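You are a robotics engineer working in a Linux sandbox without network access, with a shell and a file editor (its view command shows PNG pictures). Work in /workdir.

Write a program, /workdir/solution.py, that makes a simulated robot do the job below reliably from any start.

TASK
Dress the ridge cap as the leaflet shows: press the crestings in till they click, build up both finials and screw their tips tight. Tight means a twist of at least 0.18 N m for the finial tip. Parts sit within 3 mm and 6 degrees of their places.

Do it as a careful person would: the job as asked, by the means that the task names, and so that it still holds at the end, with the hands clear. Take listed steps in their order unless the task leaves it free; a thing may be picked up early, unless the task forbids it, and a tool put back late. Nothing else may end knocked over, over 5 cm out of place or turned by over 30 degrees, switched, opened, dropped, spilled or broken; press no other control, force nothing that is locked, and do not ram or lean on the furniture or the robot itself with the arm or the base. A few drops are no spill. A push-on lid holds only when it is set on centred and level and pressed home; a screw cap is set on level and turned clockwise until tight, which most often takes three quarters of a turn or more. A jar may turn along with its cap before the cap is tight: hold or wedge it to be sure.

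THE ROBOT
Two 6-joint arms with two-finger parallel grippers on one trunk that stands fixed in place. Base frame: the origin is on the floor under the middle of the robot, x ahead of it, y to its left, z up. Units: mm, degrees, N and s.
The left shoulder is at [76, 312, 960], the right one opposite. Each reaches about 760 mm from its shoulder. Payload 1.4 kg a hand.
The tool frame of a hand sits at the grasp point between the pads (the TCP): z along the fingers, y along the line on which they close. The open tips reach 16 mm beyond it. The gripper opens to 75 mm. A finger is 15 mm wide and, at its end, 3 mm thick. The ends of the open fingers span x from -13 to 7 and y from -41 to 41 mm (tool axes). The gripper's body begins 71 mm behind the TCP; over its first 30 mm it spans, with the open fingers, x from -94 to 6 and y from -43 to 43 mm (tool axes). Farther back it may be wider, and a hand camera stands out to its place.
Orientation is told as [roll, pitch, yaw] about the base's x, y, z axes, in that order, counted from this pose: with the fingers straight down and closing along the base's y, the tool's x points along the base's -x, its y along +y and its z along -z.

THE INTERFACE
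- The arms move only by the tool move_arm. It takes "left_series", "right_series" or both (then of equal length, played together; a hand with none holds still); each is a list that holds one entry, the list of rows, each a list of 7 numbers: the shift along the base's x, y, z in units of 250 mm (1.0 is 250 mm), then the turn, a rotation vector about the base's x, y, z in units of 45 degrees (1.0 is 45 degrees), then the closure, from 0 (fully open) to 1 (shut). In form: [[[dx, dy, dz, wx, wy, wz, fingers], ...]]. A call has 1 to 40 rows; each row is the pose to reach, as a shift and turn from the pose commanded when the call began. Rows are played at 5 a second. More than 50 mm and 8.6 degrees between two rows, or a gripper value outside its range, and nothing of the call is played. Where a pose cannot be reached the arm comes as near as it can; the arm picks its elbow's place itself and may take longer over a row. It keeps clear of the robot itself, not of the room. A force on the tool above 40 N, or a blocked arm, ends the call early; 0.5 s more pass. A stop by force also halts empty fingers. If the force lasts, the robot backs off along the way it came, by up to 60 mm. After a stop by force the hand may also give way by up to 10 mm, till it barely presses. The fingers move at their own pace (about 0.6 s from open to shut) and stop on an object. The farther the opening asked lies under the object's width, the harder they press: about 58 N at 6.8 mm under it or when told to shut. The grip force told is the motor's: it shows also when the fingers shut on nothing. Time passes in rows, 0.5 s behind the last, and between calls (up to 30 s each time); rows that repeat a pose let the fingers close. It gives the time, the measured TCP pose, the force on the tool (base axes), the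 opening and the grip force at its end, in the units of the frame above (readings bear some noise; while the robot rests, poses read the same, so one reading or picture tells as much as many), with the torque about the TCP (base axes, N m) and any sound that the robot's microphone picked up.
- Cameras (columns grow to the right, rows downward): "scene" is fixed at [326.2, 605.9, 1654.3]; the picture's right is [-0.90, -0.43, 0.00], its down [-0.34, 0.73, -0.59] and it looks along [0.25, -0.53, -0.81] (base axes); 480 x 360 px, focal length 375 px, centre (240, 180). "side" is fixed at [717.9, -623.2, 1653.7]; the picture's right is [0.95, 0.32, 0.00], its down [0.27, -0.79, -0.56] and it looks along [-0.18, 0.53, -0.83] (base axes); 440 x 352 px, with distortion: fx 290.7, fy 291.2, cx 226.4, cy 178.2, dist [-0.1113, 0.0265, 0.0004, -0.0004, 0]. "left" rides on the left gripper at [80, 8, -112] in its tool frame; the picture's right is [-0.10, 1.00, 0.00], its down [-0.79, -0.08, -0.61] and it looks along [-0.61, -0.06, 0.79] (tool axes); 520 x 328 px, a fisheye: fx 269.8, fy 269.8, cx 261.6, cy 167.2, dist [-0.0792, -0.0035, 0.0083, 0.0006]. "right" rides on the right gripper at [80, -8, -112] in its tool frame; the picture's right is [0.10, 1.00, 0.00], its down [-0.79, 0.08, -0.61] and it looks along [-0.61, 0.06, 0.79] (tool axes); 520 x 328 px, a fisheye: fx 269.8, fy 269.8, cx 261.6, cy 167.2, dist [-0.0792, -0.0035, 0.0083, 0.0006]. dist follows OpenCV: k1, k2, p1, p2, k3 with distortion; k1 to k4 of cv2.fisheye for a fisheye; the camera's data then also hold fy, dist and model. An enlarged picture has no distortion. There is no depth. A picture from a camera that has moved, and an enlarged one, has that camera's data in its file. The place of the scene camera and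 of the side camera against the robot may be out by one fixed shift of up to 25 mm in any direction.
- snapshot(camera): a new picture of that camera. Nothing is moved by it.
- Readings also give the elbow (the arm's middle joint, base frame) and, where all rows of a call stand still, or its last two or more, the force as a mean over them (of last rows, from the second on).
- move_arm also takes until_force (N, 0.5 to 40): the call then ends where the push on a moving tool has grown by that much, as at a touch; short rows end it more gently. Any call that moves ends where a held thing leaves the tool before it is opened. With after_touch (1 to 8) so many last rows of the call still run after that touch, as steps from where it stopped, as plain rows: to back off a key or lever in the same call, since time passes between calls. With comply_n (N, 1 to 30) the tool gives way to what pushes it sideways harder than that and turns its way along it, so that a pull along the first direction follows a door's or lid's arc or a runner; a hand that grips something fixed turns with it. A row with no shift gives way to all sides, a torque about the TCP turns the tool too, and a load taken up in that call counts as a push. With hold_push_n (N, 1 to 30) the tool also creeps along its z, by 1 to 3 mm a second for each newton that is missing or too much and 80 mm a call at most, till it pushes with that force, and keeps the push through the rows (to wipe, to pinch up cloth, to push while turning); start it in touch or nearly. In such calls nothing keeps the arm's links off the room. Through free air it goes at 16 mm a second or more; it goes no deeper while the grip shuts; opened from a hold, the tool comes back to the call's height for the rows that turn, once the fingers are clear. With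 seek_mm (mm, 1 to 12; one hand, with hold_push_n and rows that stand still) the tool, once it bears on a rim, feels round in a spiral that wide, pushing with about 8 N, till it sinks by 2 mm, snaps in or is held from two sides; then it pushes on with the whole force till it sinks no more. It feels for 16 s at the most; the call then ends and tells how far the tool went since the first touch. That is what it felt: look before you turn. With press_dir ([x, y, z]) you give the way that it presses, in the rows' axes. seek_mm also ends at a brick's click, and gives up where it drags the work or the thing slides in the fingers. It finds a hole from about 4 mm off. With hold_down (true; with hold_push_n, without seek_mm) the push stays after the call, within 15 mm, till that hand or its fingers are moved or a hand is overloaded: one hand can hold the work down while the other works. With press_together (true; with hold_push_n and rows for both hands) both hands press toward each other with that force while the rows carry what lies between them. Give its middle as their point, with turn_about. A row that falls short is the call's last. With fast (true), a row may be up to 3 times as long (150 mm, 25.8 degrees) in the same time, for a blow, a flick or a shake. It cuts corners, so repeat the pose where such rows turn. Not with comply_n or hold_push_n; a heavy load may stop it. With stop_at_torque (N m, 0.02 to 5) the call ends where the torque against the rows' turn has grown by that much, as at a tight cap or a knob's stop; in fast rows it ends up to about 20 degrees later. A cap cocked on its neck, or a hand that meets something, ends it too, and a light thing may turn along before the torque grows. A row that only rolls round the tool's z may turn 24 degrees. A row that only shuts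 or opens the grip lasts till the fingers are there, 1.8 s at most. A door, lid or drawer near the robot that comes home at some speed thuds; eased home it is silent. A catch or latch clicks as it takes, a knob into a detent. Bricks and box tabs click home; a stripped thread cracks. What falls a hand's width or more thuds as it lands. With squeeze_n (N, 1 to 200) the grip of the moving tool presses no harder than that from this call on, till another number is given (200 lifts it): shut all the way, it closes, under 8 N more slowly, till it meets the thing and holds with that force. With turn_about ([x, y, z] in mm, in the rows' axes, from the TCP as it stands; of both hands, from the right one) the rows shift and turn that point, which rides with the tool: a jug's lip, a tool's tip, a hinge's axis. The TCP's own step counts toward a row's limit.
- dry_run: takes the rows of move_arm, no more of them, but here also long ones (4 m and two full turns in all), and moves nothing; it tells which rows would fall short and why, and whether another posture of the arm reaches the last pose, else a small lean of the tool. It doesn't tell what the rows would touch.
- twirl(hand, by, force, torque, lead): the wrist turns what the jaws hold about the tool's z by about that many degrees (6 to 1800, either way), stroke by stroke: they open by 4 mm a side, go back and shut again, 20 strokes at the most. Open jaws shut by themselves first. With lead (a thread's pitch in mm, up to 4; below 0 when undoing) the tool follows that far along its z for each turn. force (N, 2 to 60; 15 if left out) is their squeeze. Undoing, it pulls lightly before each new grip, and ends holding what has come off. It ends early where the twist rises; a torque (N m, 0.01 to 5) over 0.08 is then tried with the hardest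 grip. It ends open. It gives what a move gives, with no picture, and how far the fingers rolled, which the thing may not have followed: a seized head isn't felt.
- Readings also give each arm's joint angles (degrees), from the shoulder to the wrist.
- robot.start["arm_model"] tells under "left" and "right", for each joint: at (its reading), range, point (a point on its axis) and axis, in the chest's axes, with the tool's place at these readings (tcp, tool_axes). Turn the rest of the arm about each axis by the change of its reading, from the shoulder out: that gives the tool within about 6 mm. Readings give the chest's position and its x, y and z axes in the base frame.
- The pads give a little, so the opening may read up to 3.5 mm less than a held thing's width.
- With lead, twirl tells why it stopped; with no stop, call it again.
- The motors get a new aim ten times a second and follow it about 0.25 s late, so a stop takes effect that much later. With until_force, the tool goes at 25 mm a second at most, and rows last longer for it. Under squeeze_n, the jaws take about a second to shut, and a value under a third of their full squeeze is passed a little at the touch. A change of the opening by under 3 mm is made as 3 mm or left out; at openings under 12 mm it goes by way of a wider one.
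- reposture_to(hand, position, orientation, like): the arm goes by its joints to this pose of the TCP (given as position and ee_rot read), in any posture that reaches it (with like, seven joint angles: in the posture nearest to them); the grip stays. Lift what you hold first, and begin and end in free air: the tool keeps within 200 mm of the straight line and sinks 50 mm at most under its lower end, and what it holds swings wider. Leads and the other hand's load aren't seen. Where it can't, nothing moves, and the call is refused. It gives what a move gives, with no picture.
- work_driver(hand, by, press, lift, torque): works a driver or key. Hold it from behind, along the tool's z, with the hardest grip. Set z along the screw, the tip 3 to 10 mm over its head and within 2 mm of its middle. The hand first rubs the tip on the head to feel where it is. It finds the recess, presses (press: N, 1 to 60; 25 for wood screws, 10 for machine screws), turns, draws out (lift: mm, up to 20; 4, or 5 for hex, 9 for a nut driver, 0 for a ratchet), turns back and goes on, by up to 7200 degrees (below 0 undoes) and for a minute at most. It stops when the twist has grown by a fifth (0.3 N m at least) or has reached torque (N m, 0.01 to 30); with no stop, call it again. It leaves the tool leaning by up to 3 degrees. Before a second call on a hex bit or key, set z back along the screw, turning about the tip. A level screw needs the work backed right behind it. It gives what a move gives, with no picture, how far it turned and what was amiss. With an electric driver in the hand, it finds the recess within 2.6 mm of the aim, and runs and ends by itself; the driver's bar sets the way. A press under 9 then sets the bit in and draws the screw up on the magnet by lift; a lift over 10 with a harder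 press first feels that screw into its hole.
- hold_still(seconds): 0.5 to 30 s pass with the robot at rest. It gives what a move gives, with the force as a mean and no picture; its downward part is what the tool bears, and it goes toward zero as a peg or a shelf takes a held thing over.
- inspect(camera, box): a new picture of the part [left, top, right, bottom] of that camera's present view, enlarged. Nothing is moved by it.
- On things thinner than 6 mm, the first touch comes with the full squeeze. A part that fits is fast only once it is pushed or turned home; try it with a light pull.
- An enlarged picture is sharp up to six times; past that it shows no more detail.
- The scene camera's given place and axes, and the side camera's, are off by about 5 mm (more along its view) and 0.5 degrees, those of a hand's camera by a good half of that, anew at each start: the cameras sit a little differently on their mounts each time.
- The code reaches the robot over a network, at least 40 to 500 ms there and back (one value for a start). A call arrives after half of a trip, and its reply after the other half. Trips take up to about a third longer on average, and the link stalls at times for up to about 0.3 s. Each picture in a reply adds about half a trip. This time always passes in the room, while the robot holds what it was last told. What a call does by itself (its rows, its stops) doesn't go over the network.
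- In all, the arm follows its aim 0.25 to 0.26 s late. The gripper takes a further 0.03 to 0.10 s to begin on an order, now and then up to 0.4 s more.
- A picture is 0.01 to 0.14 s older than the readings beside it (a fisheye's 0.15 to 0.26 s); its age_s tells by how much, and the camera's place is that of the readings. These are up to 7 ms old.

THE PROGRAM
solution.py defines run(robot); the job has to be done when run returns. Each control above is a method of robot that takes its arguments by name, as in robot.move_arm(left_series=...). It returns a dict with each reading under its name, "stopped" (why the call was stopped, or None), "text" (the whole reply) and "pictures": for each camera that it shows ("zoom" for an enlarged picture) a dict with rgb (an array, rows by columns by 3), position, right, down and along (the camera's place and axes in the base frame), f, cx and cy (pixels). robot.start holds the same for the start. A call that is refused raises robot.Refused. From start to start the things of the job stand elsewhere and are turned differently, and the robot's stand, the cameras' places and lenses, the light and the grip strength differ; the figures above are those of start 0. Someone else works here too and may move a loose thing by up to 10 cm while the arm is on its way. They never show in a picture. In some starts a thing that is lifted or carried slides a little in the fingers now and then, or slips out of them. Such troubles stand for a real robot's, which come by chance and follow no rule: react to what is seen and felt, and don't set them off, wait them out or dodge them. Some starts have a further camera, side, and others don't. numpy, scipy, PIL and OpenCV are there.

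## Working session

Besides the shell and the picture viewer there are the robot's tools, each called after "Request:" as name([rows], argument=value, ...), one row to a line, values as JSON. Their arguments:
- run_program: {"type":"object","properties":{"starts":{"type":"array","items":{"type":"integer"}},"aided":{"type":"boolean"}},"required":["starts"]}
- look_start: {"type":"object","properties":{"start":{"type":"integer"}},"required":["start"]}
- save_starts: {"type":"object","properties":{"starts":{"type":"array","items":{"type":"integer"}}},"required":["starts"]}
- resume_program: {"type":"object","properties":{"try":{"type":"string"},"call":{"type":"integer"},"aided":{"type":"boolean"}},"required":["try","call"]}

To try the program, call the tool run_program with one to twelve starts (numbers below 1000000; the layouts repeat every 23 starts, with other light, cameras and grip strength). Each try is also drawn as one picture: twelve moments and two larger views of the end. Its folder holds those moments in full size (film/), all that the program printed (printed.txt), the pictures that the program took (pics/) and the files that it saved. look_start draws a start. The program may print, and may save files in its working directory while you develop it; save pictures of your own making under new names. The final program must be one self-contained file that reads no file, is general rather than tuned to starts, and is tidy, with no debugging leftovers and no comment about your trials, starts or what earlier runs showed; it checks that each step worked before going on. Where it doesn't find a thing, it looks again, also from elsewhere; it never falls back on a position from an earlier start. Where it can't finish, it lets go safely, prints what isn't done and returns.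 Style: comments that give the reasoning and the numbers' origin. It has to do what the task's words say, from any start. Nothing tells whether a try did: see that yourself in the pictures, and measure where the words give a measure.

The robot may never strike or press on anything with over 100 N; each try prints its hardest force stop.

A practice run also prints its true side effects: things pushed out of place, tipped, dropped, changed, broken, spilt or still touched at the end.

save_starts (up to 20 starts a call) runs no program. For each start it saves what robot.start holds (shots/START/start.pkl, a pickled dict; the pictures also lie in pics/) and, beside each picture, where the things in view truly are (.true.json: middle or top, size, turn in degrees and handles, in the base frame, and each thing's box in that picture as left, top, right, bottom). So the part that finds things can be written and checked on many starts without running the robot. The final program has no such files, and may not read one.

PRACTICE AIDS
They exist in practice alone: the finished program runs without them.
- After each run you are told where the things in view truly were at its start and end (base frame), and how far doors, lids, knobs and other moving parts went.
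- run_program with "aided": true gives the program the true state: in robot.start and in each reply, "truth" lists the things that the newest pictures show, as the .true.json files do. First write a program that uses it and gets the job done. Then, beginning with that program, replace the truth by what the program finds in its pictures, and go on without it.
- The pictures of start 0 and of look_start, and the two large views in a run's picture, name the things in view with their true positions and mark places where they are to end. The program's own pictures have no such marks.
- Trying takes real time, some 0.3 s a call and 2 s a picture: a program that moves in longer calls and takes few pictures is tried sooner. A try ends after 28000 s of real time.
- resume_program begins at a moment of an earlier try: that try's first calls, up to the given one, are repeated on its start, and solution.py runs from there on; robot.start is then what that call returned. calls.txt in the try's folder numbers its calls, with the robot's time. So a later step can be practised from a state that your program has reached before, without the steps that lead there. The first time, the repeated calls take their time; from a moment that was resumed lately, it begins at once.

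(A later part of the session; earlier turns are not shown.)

```bash
cd /workdir; ls; cat build.sh; wc -l src/*.py tools/*.py; cat src/00_head.py src/10_geometry.py src/20_shapes.py
```

```text
__pycache__
build.sh
pics
runs
shots
solution.py
src
start0
tools
v
#!/bin/sh
# usage: build.sh [dev files...]
cd /workdir
if [ $# -gt 0 ]; then (echo "import os; os.environ['OMP_NUM_THREADS']=os.environ['OPENBLAS_NUM_THREADS']='1'"; cat src/*.py tools/hooks.py "$@") > solution.py; else cat src/*.py > solution.py; fi
python3 -m py_compile solution.py
    7 src/00_head.py
  145 src/10_geometry.py
   95 src/20_shapes.py
  136 src/30_pictures.py
   57 src/40_belief.py
  204 src/50_arm.py
  181 src/60_eyes.py
  163 src/70_survey.py
   33 tools/armfit.py
  114 tools/ba.py
    4 tools/core.py
   42 tools/devbase.py
   16 tools/e1.py
   23 tools/e2.py
   20 tools/e3.py
   76 tools/fitfinger.py
  136 tools/geo.py
   63 tools/hooks.py
   33 tools/kin.py
   17 tools/mont.py
    7 tools/offline.py
   50 tools/shapes0.py
    8 tools/x1.py
   21 tools/x2.py
 1651 total
"""Dresses the ridge cap as its leaflet shows."""

from collections import namedtuple

import cv2
import numpy as np
from scipy.spatial.transform import Rotation

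# ---------------------------------------------------------------- geometry

UP = np.array([0.0, 0.0, 1.0])


def unit(v):
    v = np.asarray(v, float)
    return v / (np.linalg.norm(v, axis=-1, keepdims=True) + 1e-12)


def turn(degrees):
    """The rotation matrix of a rotation vector given in degrees."""
    return cv2.Rodrigues(np.radians(np.asarray(degrees, float)))[0]


def turn_of(R):
    """The rotation vector, in degrees, of a rotation matrix."""
    return Rotation.from_matrix(R[:3, :3]).as_rotvec(degrees=True)


def pose(place=(0, 0, 0), R=np.eye(3)):
    T = np.eye(4)
    T[:3, :3], T[:3, 3] = R, place
    return T


def inverse(T):
    return pose(-T[:3, :3].T @ T[:3, 3], T[:3, :3].T)


def apply(T, points):
    return np.asarray(points, float) @ T[:3, :3].T + T[:3, 3]


def standing(x, y, z, yaw=0.0):
    return pose((x, y, z), turn((0, 0, yaw)))


def raised(T, height):
    return pose((0, 0, height)) @ T


def nudge(six):
    """A small motion (three shifts in mm, three turns in degrees) as a pose."""
    return pose(six[:3], turn(six[3:]))


def between(A, B, share):
    """The pose that lies that share of the straight way from A to B."""
    return pose(A[:3, 3] + share * (B[:3, 3] - A[:3, 3]),
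                turn(share * turn_of(B @ inverse(A))) @ A[:3, :3])


def wrap(angle, period=360.0):
    return (angle + period / 2) % period - period / 2


def heading(v):
    return np.degrees(np.arctan2(v[1], v[0]))


def angle_between(a, b):
    return np.degrees(np.arccos(np.clip(unit(a) @ unit(b), -1, 1)))


def hand_axes(lean, bearing):
    """Tool axes with the fingers leaning out from straight down toward a bearing."""
    return turn((0, 0, bearing)) @ turn((0, -lean, 0)) @ np.diag([-1.0, 1.0, -1.0])


# A piece is a closed mesh: (corners, triangles).

def loft(rings):
    """Joins rings of equally many corners, counter-clockwise and from the bottom up."""
    rings = np.array(rings, float)
    m, n = rings.shape[:2]
    this = np.arange(m * n).reshape(m, n)
    next_ = np.roll(this, -1, 1)
    triangles = [np.stack([this[:-1], next_[:-1], next_[1:]], -1).reshape(-1, 3),
                 np.stack([this[:-1], next_[1:], this[1:]], -1).reshape(-1, 3),
                 np.c_[np.full(n, m * n), next_[0], this[0]],
                 np.c_[np.full(n, m * n + 1), this[-1], next_[-1]]]
    corners = np.vstack([rings.reshape(-1, 3), rings[0].mean(0), rings[-1].mean(0)])
    return corners, np.vstack(triangles)


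def lathe(profile, sides=32):
    """A turned piece from its (radius, height) profile."""
    a = np.arange(sides) * 2 * np.pi / sides
    return loft([np.c_[r * np.cos(a), r * np.sin(a), np.full(sides, z)] for r, z in profile])


def plate(outline, thickness):
    """A flat piece in the x-z plane from its counter-clockwise outline."""
    return loft([[(x, y, z) for x, z in outline] for y in (thickness / 2, -thickness / 2)])


def block(*levels):
    """A piece from rectangles (x from, x to, y from, y to, z), from the bottom up."""
    return loft([[(x0, y0, z), (x1, y0, z), (x1, y1, z), (x0, y1, z)]
                 for x0, x1, y0, y1, z in levels])


def hoop(x, z, inner, outer, thickness, sides=24):
    """A flat ring in the x-z plane."""
    half = thickness / 2
    corners, triangles = lathe([(inner, -half), (outer, -half), (outer, half), (inner, half),
                                (inner, -half)], sides)
    corners = corners[:4 * sides]
    return (np.c_[corners[:, 0] + x, -corners[:, 2], corners[:, 1] + z],
            triangles[:-2 * sides] % (4 * sides))


def moved(piece, T):
    return apply(T, piece[0]), piece[1]


class Shape:
    """Pieces joined into one mesh that knows its edges.

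    tone is 1 for a thing that is mostly brighter than what lies behind it and -1 for a dark one.
    """

    def __init__(self, pieces, tone=1):
        self.tone = tone
        first = np.cumsum([0] + [len(corners) for corners, _ in pieces])
        self.corners = np.vstack([corners for corners, _ in pieces])
        self.triangles = np.vstack([tri + k for (_, tri), k in zip(pieces, first)])
        t = self.corners[self.triangles]
        self.normals = unit(np.cross(t[:, 1] - t[:, 0], t[:, 2] - t[:, 0]))
        sides = np.stack([self.triangles, np.roll(self.triangles, -1, 1)], -1).reshape(-1, 2)
        sides = np.sort(sides, 1)
        order = np.lexsort(sides.T)
        self.edges = sides[order[::2]]
        self.faces_at = (order // 3).reshape(-1, 2)
        # Flatter folds than this give no step in the shading that could be measured.
        self.creased = self.normals[self.faces_at].prod(1).sum(1) < np.cos(np.radians(28))
        self.middle = (self.corners.min(0) + self.corners.max(0)) / 2
        self.radius = np.linalg.norm(self.corners - self.middle, axis=1).max()

    def facing(self, T):
        """Which triangles face a camera in whose frame the shape stands at T."""
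        to_eye = inverse(T)[:3, 3] - self.corners[self.triangles[:, 0]]
        return (to_eye * self.normals).sum(1) > 0

# ---------------------------------------------------------------- the kit and the hand
# Lengths in mm, measured from enlarged pictures. A part's origin is the middle of the face that
# it stands on.

TABLE = 740.0        # only a first guess: each arm's height over the table is measured
RACK_TOP = 20.0      # heights over the table ...
RIDGE_TOP = 49.3
PLATE_TOP = 7.0      # ... of the plate that carries the rods
ROD_TOP = 177.6
ROD_X = 177.8        # along the ridge from its middle
SLOT_PITCH = 50.0
TENON = 14.0         # how far a cresting reaches below its foot

HEIGHT = dict(hood=54, washer=8, pedestal=36, globe=44, collar=12, tip=79, lily=80, clover=62,
              ring=43)
CRESTINGS = ("lily", "clover", "ring")                                 # from the middle outward
FINIAL = ("hood", "washer", "pedestal", "globe", "collar", "tip")      # from the bottom up


def bored(profile, mouth=7.1):
    """A turned part with the countersunk mouth of its bore on top."""
    top = profile[-1][1]
    return lathe(profile + [(mouth, top), (4.5, top - mouth + 4.4), (4.5, top - mouth + 2)])


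def hood_pieces():
    """Half a cone with a straight flat end; +x points to the round side."""
    def level(r, z):
        round_side = [(r * np.cos(a), r * np.sin(a), z) for a in np.radians(np.linspace(-90, 90, 17))]
        return round_side + [(-25.1, r, z), (-25.1, -r, z)]
    return [loft([level(54.9, 0), level(54.9, 5.4), level(15.6, 40.7)]),
            bored([(16.8, 39.7), (16.8, 54)], 4.8)]


def cresting_pieces(kind):
    def mirrored(half):
        return plate(half + [(-x, z) for x, z in half[::-1]], 5.7)
    pieces = [block((-24, 24, -7, 7, 0), (-24, 24, -7, 7, 6.5))]
    if kind == "ring":
        return pieces + [hoop(0, 24.2, 11.5, 18.5, 5.0)]
    pieces += [mirrored([(12, 6), (4.7, 14.2)]), mirrored([(4.7, 13), (4.7, 30)])]
    if kind == "clover":
        return pieces + [hoop(x, z, 4.9, 11, 5.7) for x, z in ((12, 33.2), (-12, 33.2), (0, 51.2))]
    return pieces + [block((-11, 11, -3.7, 3.7, 27.4), (-11, 11, -3.7, 3.7, 32.8)),
                     mirrored([(3.1, 32.3), (9.1, 44.6), (10.9, 54.9), (8.9, 65.8), (3.1, 80)])]


def ridge_pieces():
    """The ridge cap along x, with its base plate, its two rods and the mouths of its slots."""
    half_round = [(178 + 53.8 * np.cos(a), 53.8 * np.sin(a))
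                  for a in np.radians(np.linspace(-90, 90, 17))]
    base = half_round + [(-x, -y) for x, y in half_round]
    pieces = [loft([[(x, y, z) for x, y in base] for z in (0, PLATE_TOP)]),
              block(*[(-151.8, 151.8, -w, w, z) for w, z in ((55.1, 7), (55.1, 13.6), (17.9, RIDGE_TOP))])]
    rod = lathe([(3.7, 6), (3.7, 166.7), (3.3, 166.9), (3.3, 174.3), (1.9, ROD_TOP)], 16)
    pieces += [moved(rod, standing(x, 0, 0)) for x in (-ROD_X, ROD_X)]
    for x in (np.arange(6) - 2.5) * SLOT_PITCH:
        pieces.append(block(*[(x - 15.3, x + 15.3, -4.3, 4.3, RIDGE_TOP + z) for z in (-1, 0.01)]))
    return pieces


SHAPES = {kind: Shape(cresting_pieces(kind)) for kind in CRESTINGS}
SHAPES.update(
    ridge=Shape(ridge_pieces()),
    hood=Shape(hood_pieces()),
    washer=Shape([bored([(16.2, 0), (17.1, 0.9), (17.1, 7.1), (16.2, 8)])], tone=-1),
    pedestal=Shape([bored([(24.1, 0), (24.1, 9), (15.8, 15), (12.1, 19.1), (10.5, 29.1), (13.2, 31.8),
                           (13.7, 36)])]),
    globe=Shape([bored([(24.1 * np.cos(a), 22 + 24.1 * np.sin(a))
                        for a in np.linspace(-1, 1, 15) * np.arcsin(22 / 24.1)])]),
    collar=Shape([bored([(14.2, 0), (17.1, 2.6), (17.1, 8.7), (14.2, 12)])]),
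    tip=Shape([lathe([(14.1, 0), (14.1, 14.9), (8.6, 19.9), (11.9, 30.4), (3.6, 70.2), (4.7, 73.2),
                      (4.7, 76.9), (3.4, 79)])]))

# A finger's cross-sections in the tool's frame, from its root to its end:
# z, x of the upper and the lower edge, y of the pad, y of the back at the lower and the upper edge.
FINGER = np.array([(-66, -84.0, 5.2, 2.7, 28.6, 16), (-47, -50.5, 6.8, 2.2, 22.1, 11),
                   (-28, -39.1, 6.9, 1.2, 14.0, 7), (-12, -29.1, 6.6, 0.9, 7.6, 5),
                   (1, -17.4, 6.4, 0.1, 5.4, 3.5), (8, -11.2, 6.6, 0.1, 4.1, 3),
                   (15.5, -4.5, 6.3, 0.1, 2.9, 2)])


def finger_shape(side, margin=0.0):
    rings = np.array([[(upper - margin, pad - margin, z), (lower + margin, pad - margin, z),
                       (lower + margin, back + margin, z), (upper - margin, thin + margin, z)]
                      for z, upper, lower, pad, back, thin in FINGER])
    rings[-1, :, 2] += margin
    return Shape([loft(rings if side > 0 else rings[:, ::-1] * (1, -1, 1))], tone=-1)


FINGERS = {side: finger_shape(side) for side in (1, -1)}
# As screens the fingers are taken a little larger, so that their edges aren't taken for a part's.
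FINGER_SCREENS = {side: finger_shape(side, 0.8) for side in (1, -1)}
PALM = Shape([block((-94, 8, -62, 62, -101), (-94, 8, -62, 62, -62))])
```

```bash
cd /workdir; cat src/30_pictures.py src/40_belief.py src/50_arm.py
```

```text
# ---------------------------------------------------------------- pictures

class View:
    """One picture with its lens, and the edges in it."""

    def __init__(self, picture):
        self.rgb = picture["rgb"]
        self.size = np.array(self.rgb.shape[1::-1])
        U, _, V = np.linalg.svd(np.column_stack([picture[k] for k in ("right", "down", "along")]))
        self.told_pose = pose(picture["position"], U @ V)
        self.focal = np.array([picture["f"], picture.get("fy", picture["f"])])
        self.centre = np.array([picture["cx"], picture["cy"]]) - 0.5
        self.fisheye = None
        if picture.get("model") == "fisheye":
            self.fisheye = np.r_[picture["dist"][::-1], 1.0]
        # The root evens out the contrast of edges in light and in shade.
        self.image = cv2.GaussianBlur(np.sqrt(self.rgb.astype(np.float32) * 255), (0, 0), 0.8)
        self._edge_maps = {}

    def pixels(self, points):
        """Where points of the camera's frame show in the picture."""
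        across, depth = points[..., :2], points[..., 2:]
        if self.fisheye is None:
            return across / np.maximum(depth, 1e-3) * self.focal + self.centre
        r = np.linalg.norm(across, axis=-1, keepdims=True) + 1e-9
        angle = np.arctan2(r, depth)
        bent = angle * np.polyval(self.fisheye, np.minimum(angle, 1.4) ** 2)
        return across * bent / r * self.focal + self.centre

    def rays(self, pixels):
        """The directions, in the camera's frame, in which pixels of the fisheye look."""
        m = (np.asarray(pixels, float) - self.centre) / self.focal
        angle = bent = np.linalg.norm(m, axis=-1, keepdims=True)
        for _ in range(8):
            angle = bent / np.polyval(self.fisheye, np.minimum(angle, 1.4) ** 2)
        return np.concatenate([unit(m) * np.sin(angle), np.cos(angle)], -1)

    def shows(self, points, margin=3):
        at = self.pixels(points)
        # The fisheye's picture turns black some 60 degrees off its axis.
        return ((at > margin) & (at < self.size - 1 - margin)).all(-1) & (unit(points)[..., 2] > 0.5)

    def edge_offsets(self, at, normals, sign, reach):
        """How far along its normal each point has its likeliest edge, and that edge's strength.

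        sign is 1 where the picture should get darker along the normal, -1 brighter, 0 either.
        """
        steps = np.arange(-reach - 2, reach + 2.1)
        along = normals[:, ::-1] * (-1, 1)
        profile = 0
        for aside in (-2, 0, 2):
            P = ((at + aside * along)[:, None] + steps[:, None] * normals[:, None]).astype(np.float32)
            profile += cv2.remap(self.image, P[..., 0], P[..., 1], cv2.INTER_LINEAR,
                                 borderMode=cv2.BORDER_REPLICATE) / 3
        slope = (profile[:, 2:] - profile[:, :-2]) / 2
        strength = np.sqrt((slope ** 2).mean(2))
        before, here, after = strength[:, :-2], strength[:, 1:-1], strength[:, 2:]
        steps = steps[2:-2]
        peak = np.where((here >= before) & (here > after), here, 0)
        merit = peak / (peak + 2.5) * np.exp(-0.5 * (steps / (0.7 * reach)) ** 2)
        merit *= np.where(slope[:, 1:-1, 2] * sign[:, None] > 0, 0.5, 1)
        best = np.arange(len(at)), merit.argmax(1)
        curve = np.minimum(before[best] - 2 * here[best] + after[best], -1e-6)
        offset = steps[best[1]] + np.clip(0.5 * (before[best] - after[best]) / curve, -0.5, 0.5)
        return offset, peak[best]

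    def edge_maps(self, shrink):
        """How much of an edge there is near each pixel of the picture shrunk by that factor.

        Maps 0 to 15 are for the ways in which it may get brighter, 16 to 23 for edges of either
        sign. The mean over all ways is taken off, so that clutter earns nothing.
        """
        if shrink not in self._edge_maps:
            small = cv2.resize(self.image, None, fx=1 / shrink, fy=1 / shrink,
                               interpolation=cv2.INTER_AREA).min(2)
            gx, gy = cv2.Sobel(small, cv2.CV_32F, 1, 0) / 8, cv2.Sobel(small, cv2.CV_32F, 0, 1) / 8
            size = np.hypot(gx, gy) + 1e-3
            maps = []
            for a in np.arange(16, dtype=np.float32) * np.float32(np.pi / 8):
                m = size / (size + 4) * np.maximum((gx * np.cos(a) + gy * np.sin(a)) / size, 0) ** 6
                maps.append(cv2.GaussianBlur(cv2.dilate(m, np.ones((3, 3))), (0, 0), 1))
            maps = np.array(maps)
            opposite = np.roll(maps, 8, 0)
            maps = np.concatenate([np.maximum(maps, 0.5 * opposite),
                                   0.7 * np.maximum(maps, opposite)[:8]]) - maps.mean(0)
            maps[:, [0, -1]] = maps[:, :, [0, -1]] = 0
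            self._edge_maps[shrink] = maps
        return self._edge_maps[shrink]


def hidden(points, solids):
    """Which points of the camera's frame lie behind any of the solids (shape, pose)."""
    result = np.zeros(len(points), bool)
    distance = np.linalg.norm(points, axis=1)
    rays = points / distance[:, None]
    for shape, T in solids:
        middle = apply(T, shape.middle)
        near = np.nonzero(~result & (np.linalg.norm(np.cross(rays, middle), axis=1) < shape.radius))[0]
        if len(near):
            t = apply(T, shape.corners)[shape.triangles[shape.facing(T)]]
            walls = np.cross(t, np.roll(t, -1, 1))
            a, b, c = (rays[near] @ walls[:, k].T for k in range(3))
            i, j = np.nonzero((a <= 0) & (b <= 0) & (c <= 0))
            depth = (walls[j, 0] * t[j, 2]).sum(1) / (a[i, j] + b[i, j] + c[i, j] - 1e-12)
            result[near[i[(depth > 0) & (depth < distance[near[i]] - 0.6)]]] = True
    return result


Contour = namedtuple("Contour", "own points at normals sign")


def contour(view, shape, T, others=(), most=300):
    """Points on the outline and the creases of a shape, as far as the view should show them.

    They come in the shape's own frame, in the camera's and in pixels, with outward normals.
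    """
    front = shape.facing(T)[shape.faces_at]
    rim = front[:, 0] != front[:, 1]
    edges = np.nonzero(rim | (shape.creased & front[:, 0]))[0]
    A, B = (apply(T, shape.corners[shape.edges[edges, k]]) for k in (0, 1))
    length = np.linalg.norm(unit(A) - unit(B), axis=1) * view.focal[0]
    ends = np.cumsum(length)
    stations = np.arange(2, ends[-1], 4.0)
    i = np.searchsorted(ends, stations)
    points = B[i] + (A - B)[i] * ((ends[i] - stations) / length[i])[:, None]
    keep = np.nonzero(view.shows(points))[0]
    keep = keep[::1 + len(keep) // (2 * most)]
    keep = keep[~hidden(points[keep], [*others, (shape, T)])]
    i, points = i[keep], points[keep]
    at = view.pixels(points)
    normals = unit(view.pixels(points + 0.01 * unit(B - A)[i]) - at)[:, ::-1] * (1, -1)
    outward = shape.normals[shape.faces_at[edges[i]]].sum(1) @ T[:3, :3].T
    flip = (normals * (view.pixels(points + 0.01 * outward) - at)).sum(1) < 0
    normals[flip] *= -1
    return Contour(apply(inverse(T), points), points, at, normals, rim[edges[i]] * shape.tone)

# ---------------------------------------------------------------- what is believed

class Belief:
    """One Gaussian over all that is known only roughly: the arms' errors and the things' poses.

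    Every picture ties the arm that took it to the things in it, so each sharpens the other.
    """

    def __init__(self):
        self.mean, self.cov = np.zeros(0), np.zeros((0, 0))

    def add(self, sigma, mean=0.0):
        slot = np.arange(len(sigma)) + len(self.mean)
        self.mean, self.cov = np.pad(self.mean, (0, len(slot))), np.pad(self.cov, (0, len(slot)))
        self.reset(slot, sigma, mean)
        return slot

    def reset(self, slot, sigma, mean=0.0):
        self.mean[slot] = mean
        self.cov[slot], self.cov[:, slot] = 0, 0
        self.loosen(slot, sigma)

    def loosen(self, slot, sigma):
        self.cov[slot, slot] += np.square(sigma)

    def fade(self, slot, sigma, kept):
        """Lets errors that wander within sigma keep only that share of their value."""
        self.mean[slot] *= kept
        self.cov[slot] *= np.reshape(kept, (-1, 1))
        self.cov[:, slot] *= kept
        self.loosen(slot, sigma * np.sqrt(1 - np.square(kept)))


class Thing:
    """A part or the ridge. Its pose is in the room or, while it is held, in that hand's frame."""

    def __init__(self, belief):
        self.belief, self.slot = belief, belief.add(np.ones(6))
        self.kind, self.guess, self.holder = None, np.eye(4), None
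        self.fitted = False

    @property
    def shape(self):
        return SHAPES[self.kind]

    def put(self, T, shift, rise, tilt, yaw, holder=None):
        """Starts afresh from that pose, with these doubts (mm and degrees)."""
        self.guess, self.holder = T, holder
        self.belief.reset(self.slot, self.doubts(shift, rise, tilt, yaw))

    def doubts(self, shift, rise, tilt, yaw):
        turned = self.kind in FINIAL[1:]
        return np.array([shift, shift, rise, tilt, tilt, 0.01 if turned else yaw])

    def at(self, mean=None):
        return self.guess @ nudge((self.belief.mean if mean is None else mean)[self.slot])

# ---------------------------------------------------------------- an arm

JOINTS = [0, 1, 3, 4, 5, 6]      # the third of the seven readings belongs to no joint
OPEN = 75.0

# Measured on the arms: how many degrees the aim must lead a joint before friction lets it move,
# and how many N m each further degree puts on it.
FRICTION_LEAD = np.array([0.5, 1.5, 0.95, 1.15, 0.8, 0.85])
STIFFNESS = np.array([1.35, 1.35, 1.35, 0.18, 0.18, 0.18])
# What is left of a joint's error, in degrees, once its offset, sag and play are accounted for.
WANDER = np.array([0.12, 0.12, 0.15, 0.2, 0.2, 0.2])
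SWAY = np.full(3, 0.5)           # the same for the trunk, in mm


class Arm:
    """Moves one arm by its joints, against their friction, and knows where the hand truly is.

    Joint angles are always those that the motors read. Poses are true ones in the room.
    """

    def __init__(self, robot, name, belief):
        self.robot, self.name, self.belief = robot, name, belief
        self.side = 1 if name == "left" else -1
        start = robot.start
        model = start["arm_model"][name]
        chest = pose(start["chest position"], np.transpose(start["chest axes"]))
        self.zero = np.array(model["at"])[JOINTS]
        self.limits = np.array(model["range"])[JOINTS].T
        self.points = apply(chest, model["point"])[JOINTS]
        self.axes = unit(np.array(model["axis"])[JOINTS] @ chest[:3, :3].T)
        tool_axes = Rotation.from_matrix(np.transpose(model["tool_axes"])).as_matrix()
        self.zero_pose = chest @ pose(model["tcp"], tool_axes)

        self.offset = belief.add([1, 1, 1, 2.5, 2.5, 2.5])              # degrees
        self.sag = belief.add([0.01, 0.1, 0.1, 0.5, 0.5, 0.01])         # degrees per N m of weight
        self.play = belief.add([0.1, 0.05, 0.05, 0.1, 0.15, 0.15])      # degrees, by the last way
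        self.wander = belief.add(WANDER)
        self.base = belief.add([2, 2, 6])                               # mm
        self.sway = belief.add(SWAY)
        self.mount = belief.add([3, 3, 3, 0.3, 0.3, 0.3])               # the camera on the hand

        self.q, self.way = self.zero, np.zeros(6)
        self.note(start)
        self.told_mount = inverse(self.told_pose(start)) @ View(start["pictures"][name]).told_pose
        self.aim = self.q
        self.lead = np.array([-FRICTION_LEAD, FRICTION_LEAD])
        self.closure, self.held, self.unseen = 0.0, None, np.zeros(6)

    # ------------------------------------------------------------ kinematics

    def chain(self, q):
        """The tool's pose, and each joint's point and axis, of a faultless arm."""
        R, t = np.eye(3), np.zeros(3)
        points, axes = np.empty((6, 3)), np.empty((6, 3))
        for j in range(6):
            points[j], axes[j] = R @ self.points[j] + t, R @ self.axes[j]
            R = R @ turn(self.axes[j] * (q[j] - self.zero[j]))
            t = points[j] - R @ self.points[j]
        return pose(t, R) @ self.zero_pose, points, axes

    def rates(self, q):
        """The tool's pose, and its shift (mm) and turn (degrees) per degree of each joint."""
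        T, points, axes = self.chain(q)
        return T, np.vstack([np.radians(np.cross(axes, T[:3, 3] - points)).T, axes.T])

    def solve(self, goal, q):
        """The faultless arm's angles for a pose, from q on, and by how many mm they miss it."""
        weight = np.array([1, 1, 1, 3, 3, 3])      # a degree counts as 3 mm
        for _ in range(40):
            T, J = self.rates(q)
            miss = weight * np.r_[goal[:3, 3] - T[:3, 3], turn_of(goal @ inverse(T))]
            if np.linalg.norm(miss) < 0.02:
                break
            J = J * weight[:, None]
            step = np.linalg.solve(J.T @ J + 0.003 * np.eye(6), J.T @ miss)
            q, before = np.clip(q + step * min(1, 20 / np.abs(step).max()), *self.limits), q
            if np.abs(q - before).max() < 0.001:
                break
        return q, np.linalg.norm(miss)

    def weight_torques(self, q):
        """Roughly what the arm's own weight puts on each joint, in N m."""
        T, points, axes = self.chain(q)
        places, newtons = np.vstack([points[2:], apply(T, (-40, 0, -90))]), [12, 9, 4, 4, 7]
        return np.array([sum(w * np.cross(p - points[j], -UP) @ axes[j] for w, p in
                             list(zip(newtons, places))[max(j - 1, 0):]) for j in range(6)]) / 1000

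    def errors(self, torques, mean):
        return (mean[self.offset] + mean[self.sag] * torques + mean[self.play] * self.way
                + mean[self.wander])

    def true_chain(self, q, mean, torques=None):
        torques = self.weight_torques(q) if torques is None else torques
        T, points, axes = self.chain(q + self.errors(torques, mean))
        shift = mean[self.base] + mean[self.sway]
        return pose(shift) @ T, points + shift, axes

    def tool(self, q=None):
        """Where the hand truly is, or would be at these readings."""
        return self.true_chain(self.q if q is None else q, self.belief.mean)[0]

    def joints_for(self, goal, near=None):
        """The readings at which the hand truly has that pose, and how far they miss it."""
        mean = self.belief.mean
        true, miss = self.solve(pose(-mean[self.base] - mean[self.sway]) @ goal,
                                self.q if near is None else near)
        return true - self.errors(self.weight_torques(true - mean[self.offset]), mean), miss

    def room_in_joints(self, q):
        """Degrees to the nearest joint limit."""
        return min((q - self.limits[0]).min(), (self.limits[1] - q).min())

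    # ------------------------------------------------------------ readings

    def told_pose(self, reply):
        R = Rotation.from_euler("xyz", reply[self.name + "_ee_rot"], degrees=True).as_matrix()
        return pose(reply[self.name + "_position"], R @ hand_axes(0, 0))

    def note(self, reply):
        self.reply = reply
        self.width = reply[self.name + "_grip_width"]
        self.squeeze = reply[self.name + "_grasp_force"]
        self.note_pose(self.told_pose(reply), np.array(reply[self.name + "_joint angles"])[JOINTS])

    def note_pose(self, told, near):
        # The pose is told in finer steps than the angles are, so they are taken from it.
        self.q = self.solve(told, near)[0]

    # ------------------------------------------------------------ moving

    def send(self, aims, closures, **options):
        """Plays joint aims, with rows put in where a step is longer than a row may be."""
        aims = np.clip(aims, self.limits[0] + 0.5, self.limits[1] - 0.5)
        poses, grips = [self.chain(self.aim)[0]], [self.closure]
        for aim, closure in zip(aims, closures):
            A, B = poses[-1], self.chain(aim)[0]
            n = 1 + int(max(np.linalg.norm(B[:3, 3] - A[:3, 3]) / 48,
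                            np.linalg.norm(turn_of(B @ inverse(A))) / 8.3))
            poses += [between(A, B, k / n) for k in range(1, n + 1)]
            grips += [closure] * n
        before, self.sounds = self.q, ""
        for first in range(0, len(poses) - 1, 40):
            A = poses[first]
            rows = [[*(B[:3, 3] - A[:3, 3]) / 250, *turn_of(B @ inverse(A)) / 45, grip]
                    for B, grip in list(zip(poses, grips))[first + 1:first + 41]]
            reply = self.robot.move_arm(**{self.name + "_series": [np.array(rows).tolist()]}, **options)
            self.note(reply)
            self.sounds += reply["text"]
            done = not reply["stopped"] and not any("out of reach" in key for key in reply)
            if not done:
                break
        # After a stop the robot takes the pose that it measures as its new aim.
        self.aim = aims[-1] if done else self.q
        self.closure = closures[-1]
        self.unseen += np.abs(self.q - before)
        return done

    def follow(self, path, width=None, free=True, push=None, **options):
        """Takes the joints through a list of angles, each aim led on by what friction holds back.

        A joint that is to stand still gets no lead, so its friction holds it. With push the aims
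        are set off by what the joints need to put that force on the tool. In free air the leads
        are learnt from where the joints come to rest.
        """
        aims, at, way = [], self.q, np.zeros(6)
        for q in path:
            moves = np.abs(q - at) > 0.04
            way, at = np.where(moves, np.sign(q - at), way), np.where(moves, q, at)
            aims.append(q + np.where(way, self.lead[(way > 0) * 1, range(6)], self.lead.mean(0)))
            if push is not None:
                aims[-1] = aims[-1] + self.yield_under(push, q)
        closure = self.closure if width is None else 1 - np.clip(width / OPEN, 0, 1)
        done = self.send(aims + aims[-1:], [closure] * (len(aims) + 1), **options)
        self.way = np.where(way, way, self.way)
        if done and free:
            for j in np.nonzero(way)[0]:
                k = int(way[j] > 0)
                lead = self.lead[k, j] + 0.5 * (self.aim[j] - self.q[j] - self.lead[k, j])
                self.lead[k, j] = way[j] * np.clip(way[j] * lead, 0.3 * FRICTION_LEAD[j],
                                                   2 * FRICTION_LEAD[j])
        return done

    def yield_under(self, force, q):
        """By how many degrees the joints' aims must lie ahead for the tool to put out that force."""
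        return np.degrees(self.rates(q)[1][:3].T @ force) / 1000 / STIFFNESS

    def line(self, goals, step=25.0):
        """Joint angles along straight lines through the poses, at about step mm a row."""
        path, A = [self.q], self.tool()
        for B in goals:
            length = max(np.linalg.norm(B[:3, 3] - A[:3, 3]), 5 * np.linalg.norm(turn_of(B @ inverse(A))))
            n = 1 + int(length / step)
            for k in range(1, n + 1):
                path.append(self.joints_for(between(A, B, k / n), path[-1])[0])
            A = B
        return path[1:]

    def go(self, *goals, step=25.0, **options):
        return self.follow(self.line(goals, step), **options)

    def grip(self, width, **options):
        """Sets the fingers and waits for them, with the arm's aim as it is."""
        self.send([self.aim] * 5, [1 - np.clip(width / OPEN, 0, 1)] * 5, **options)
```

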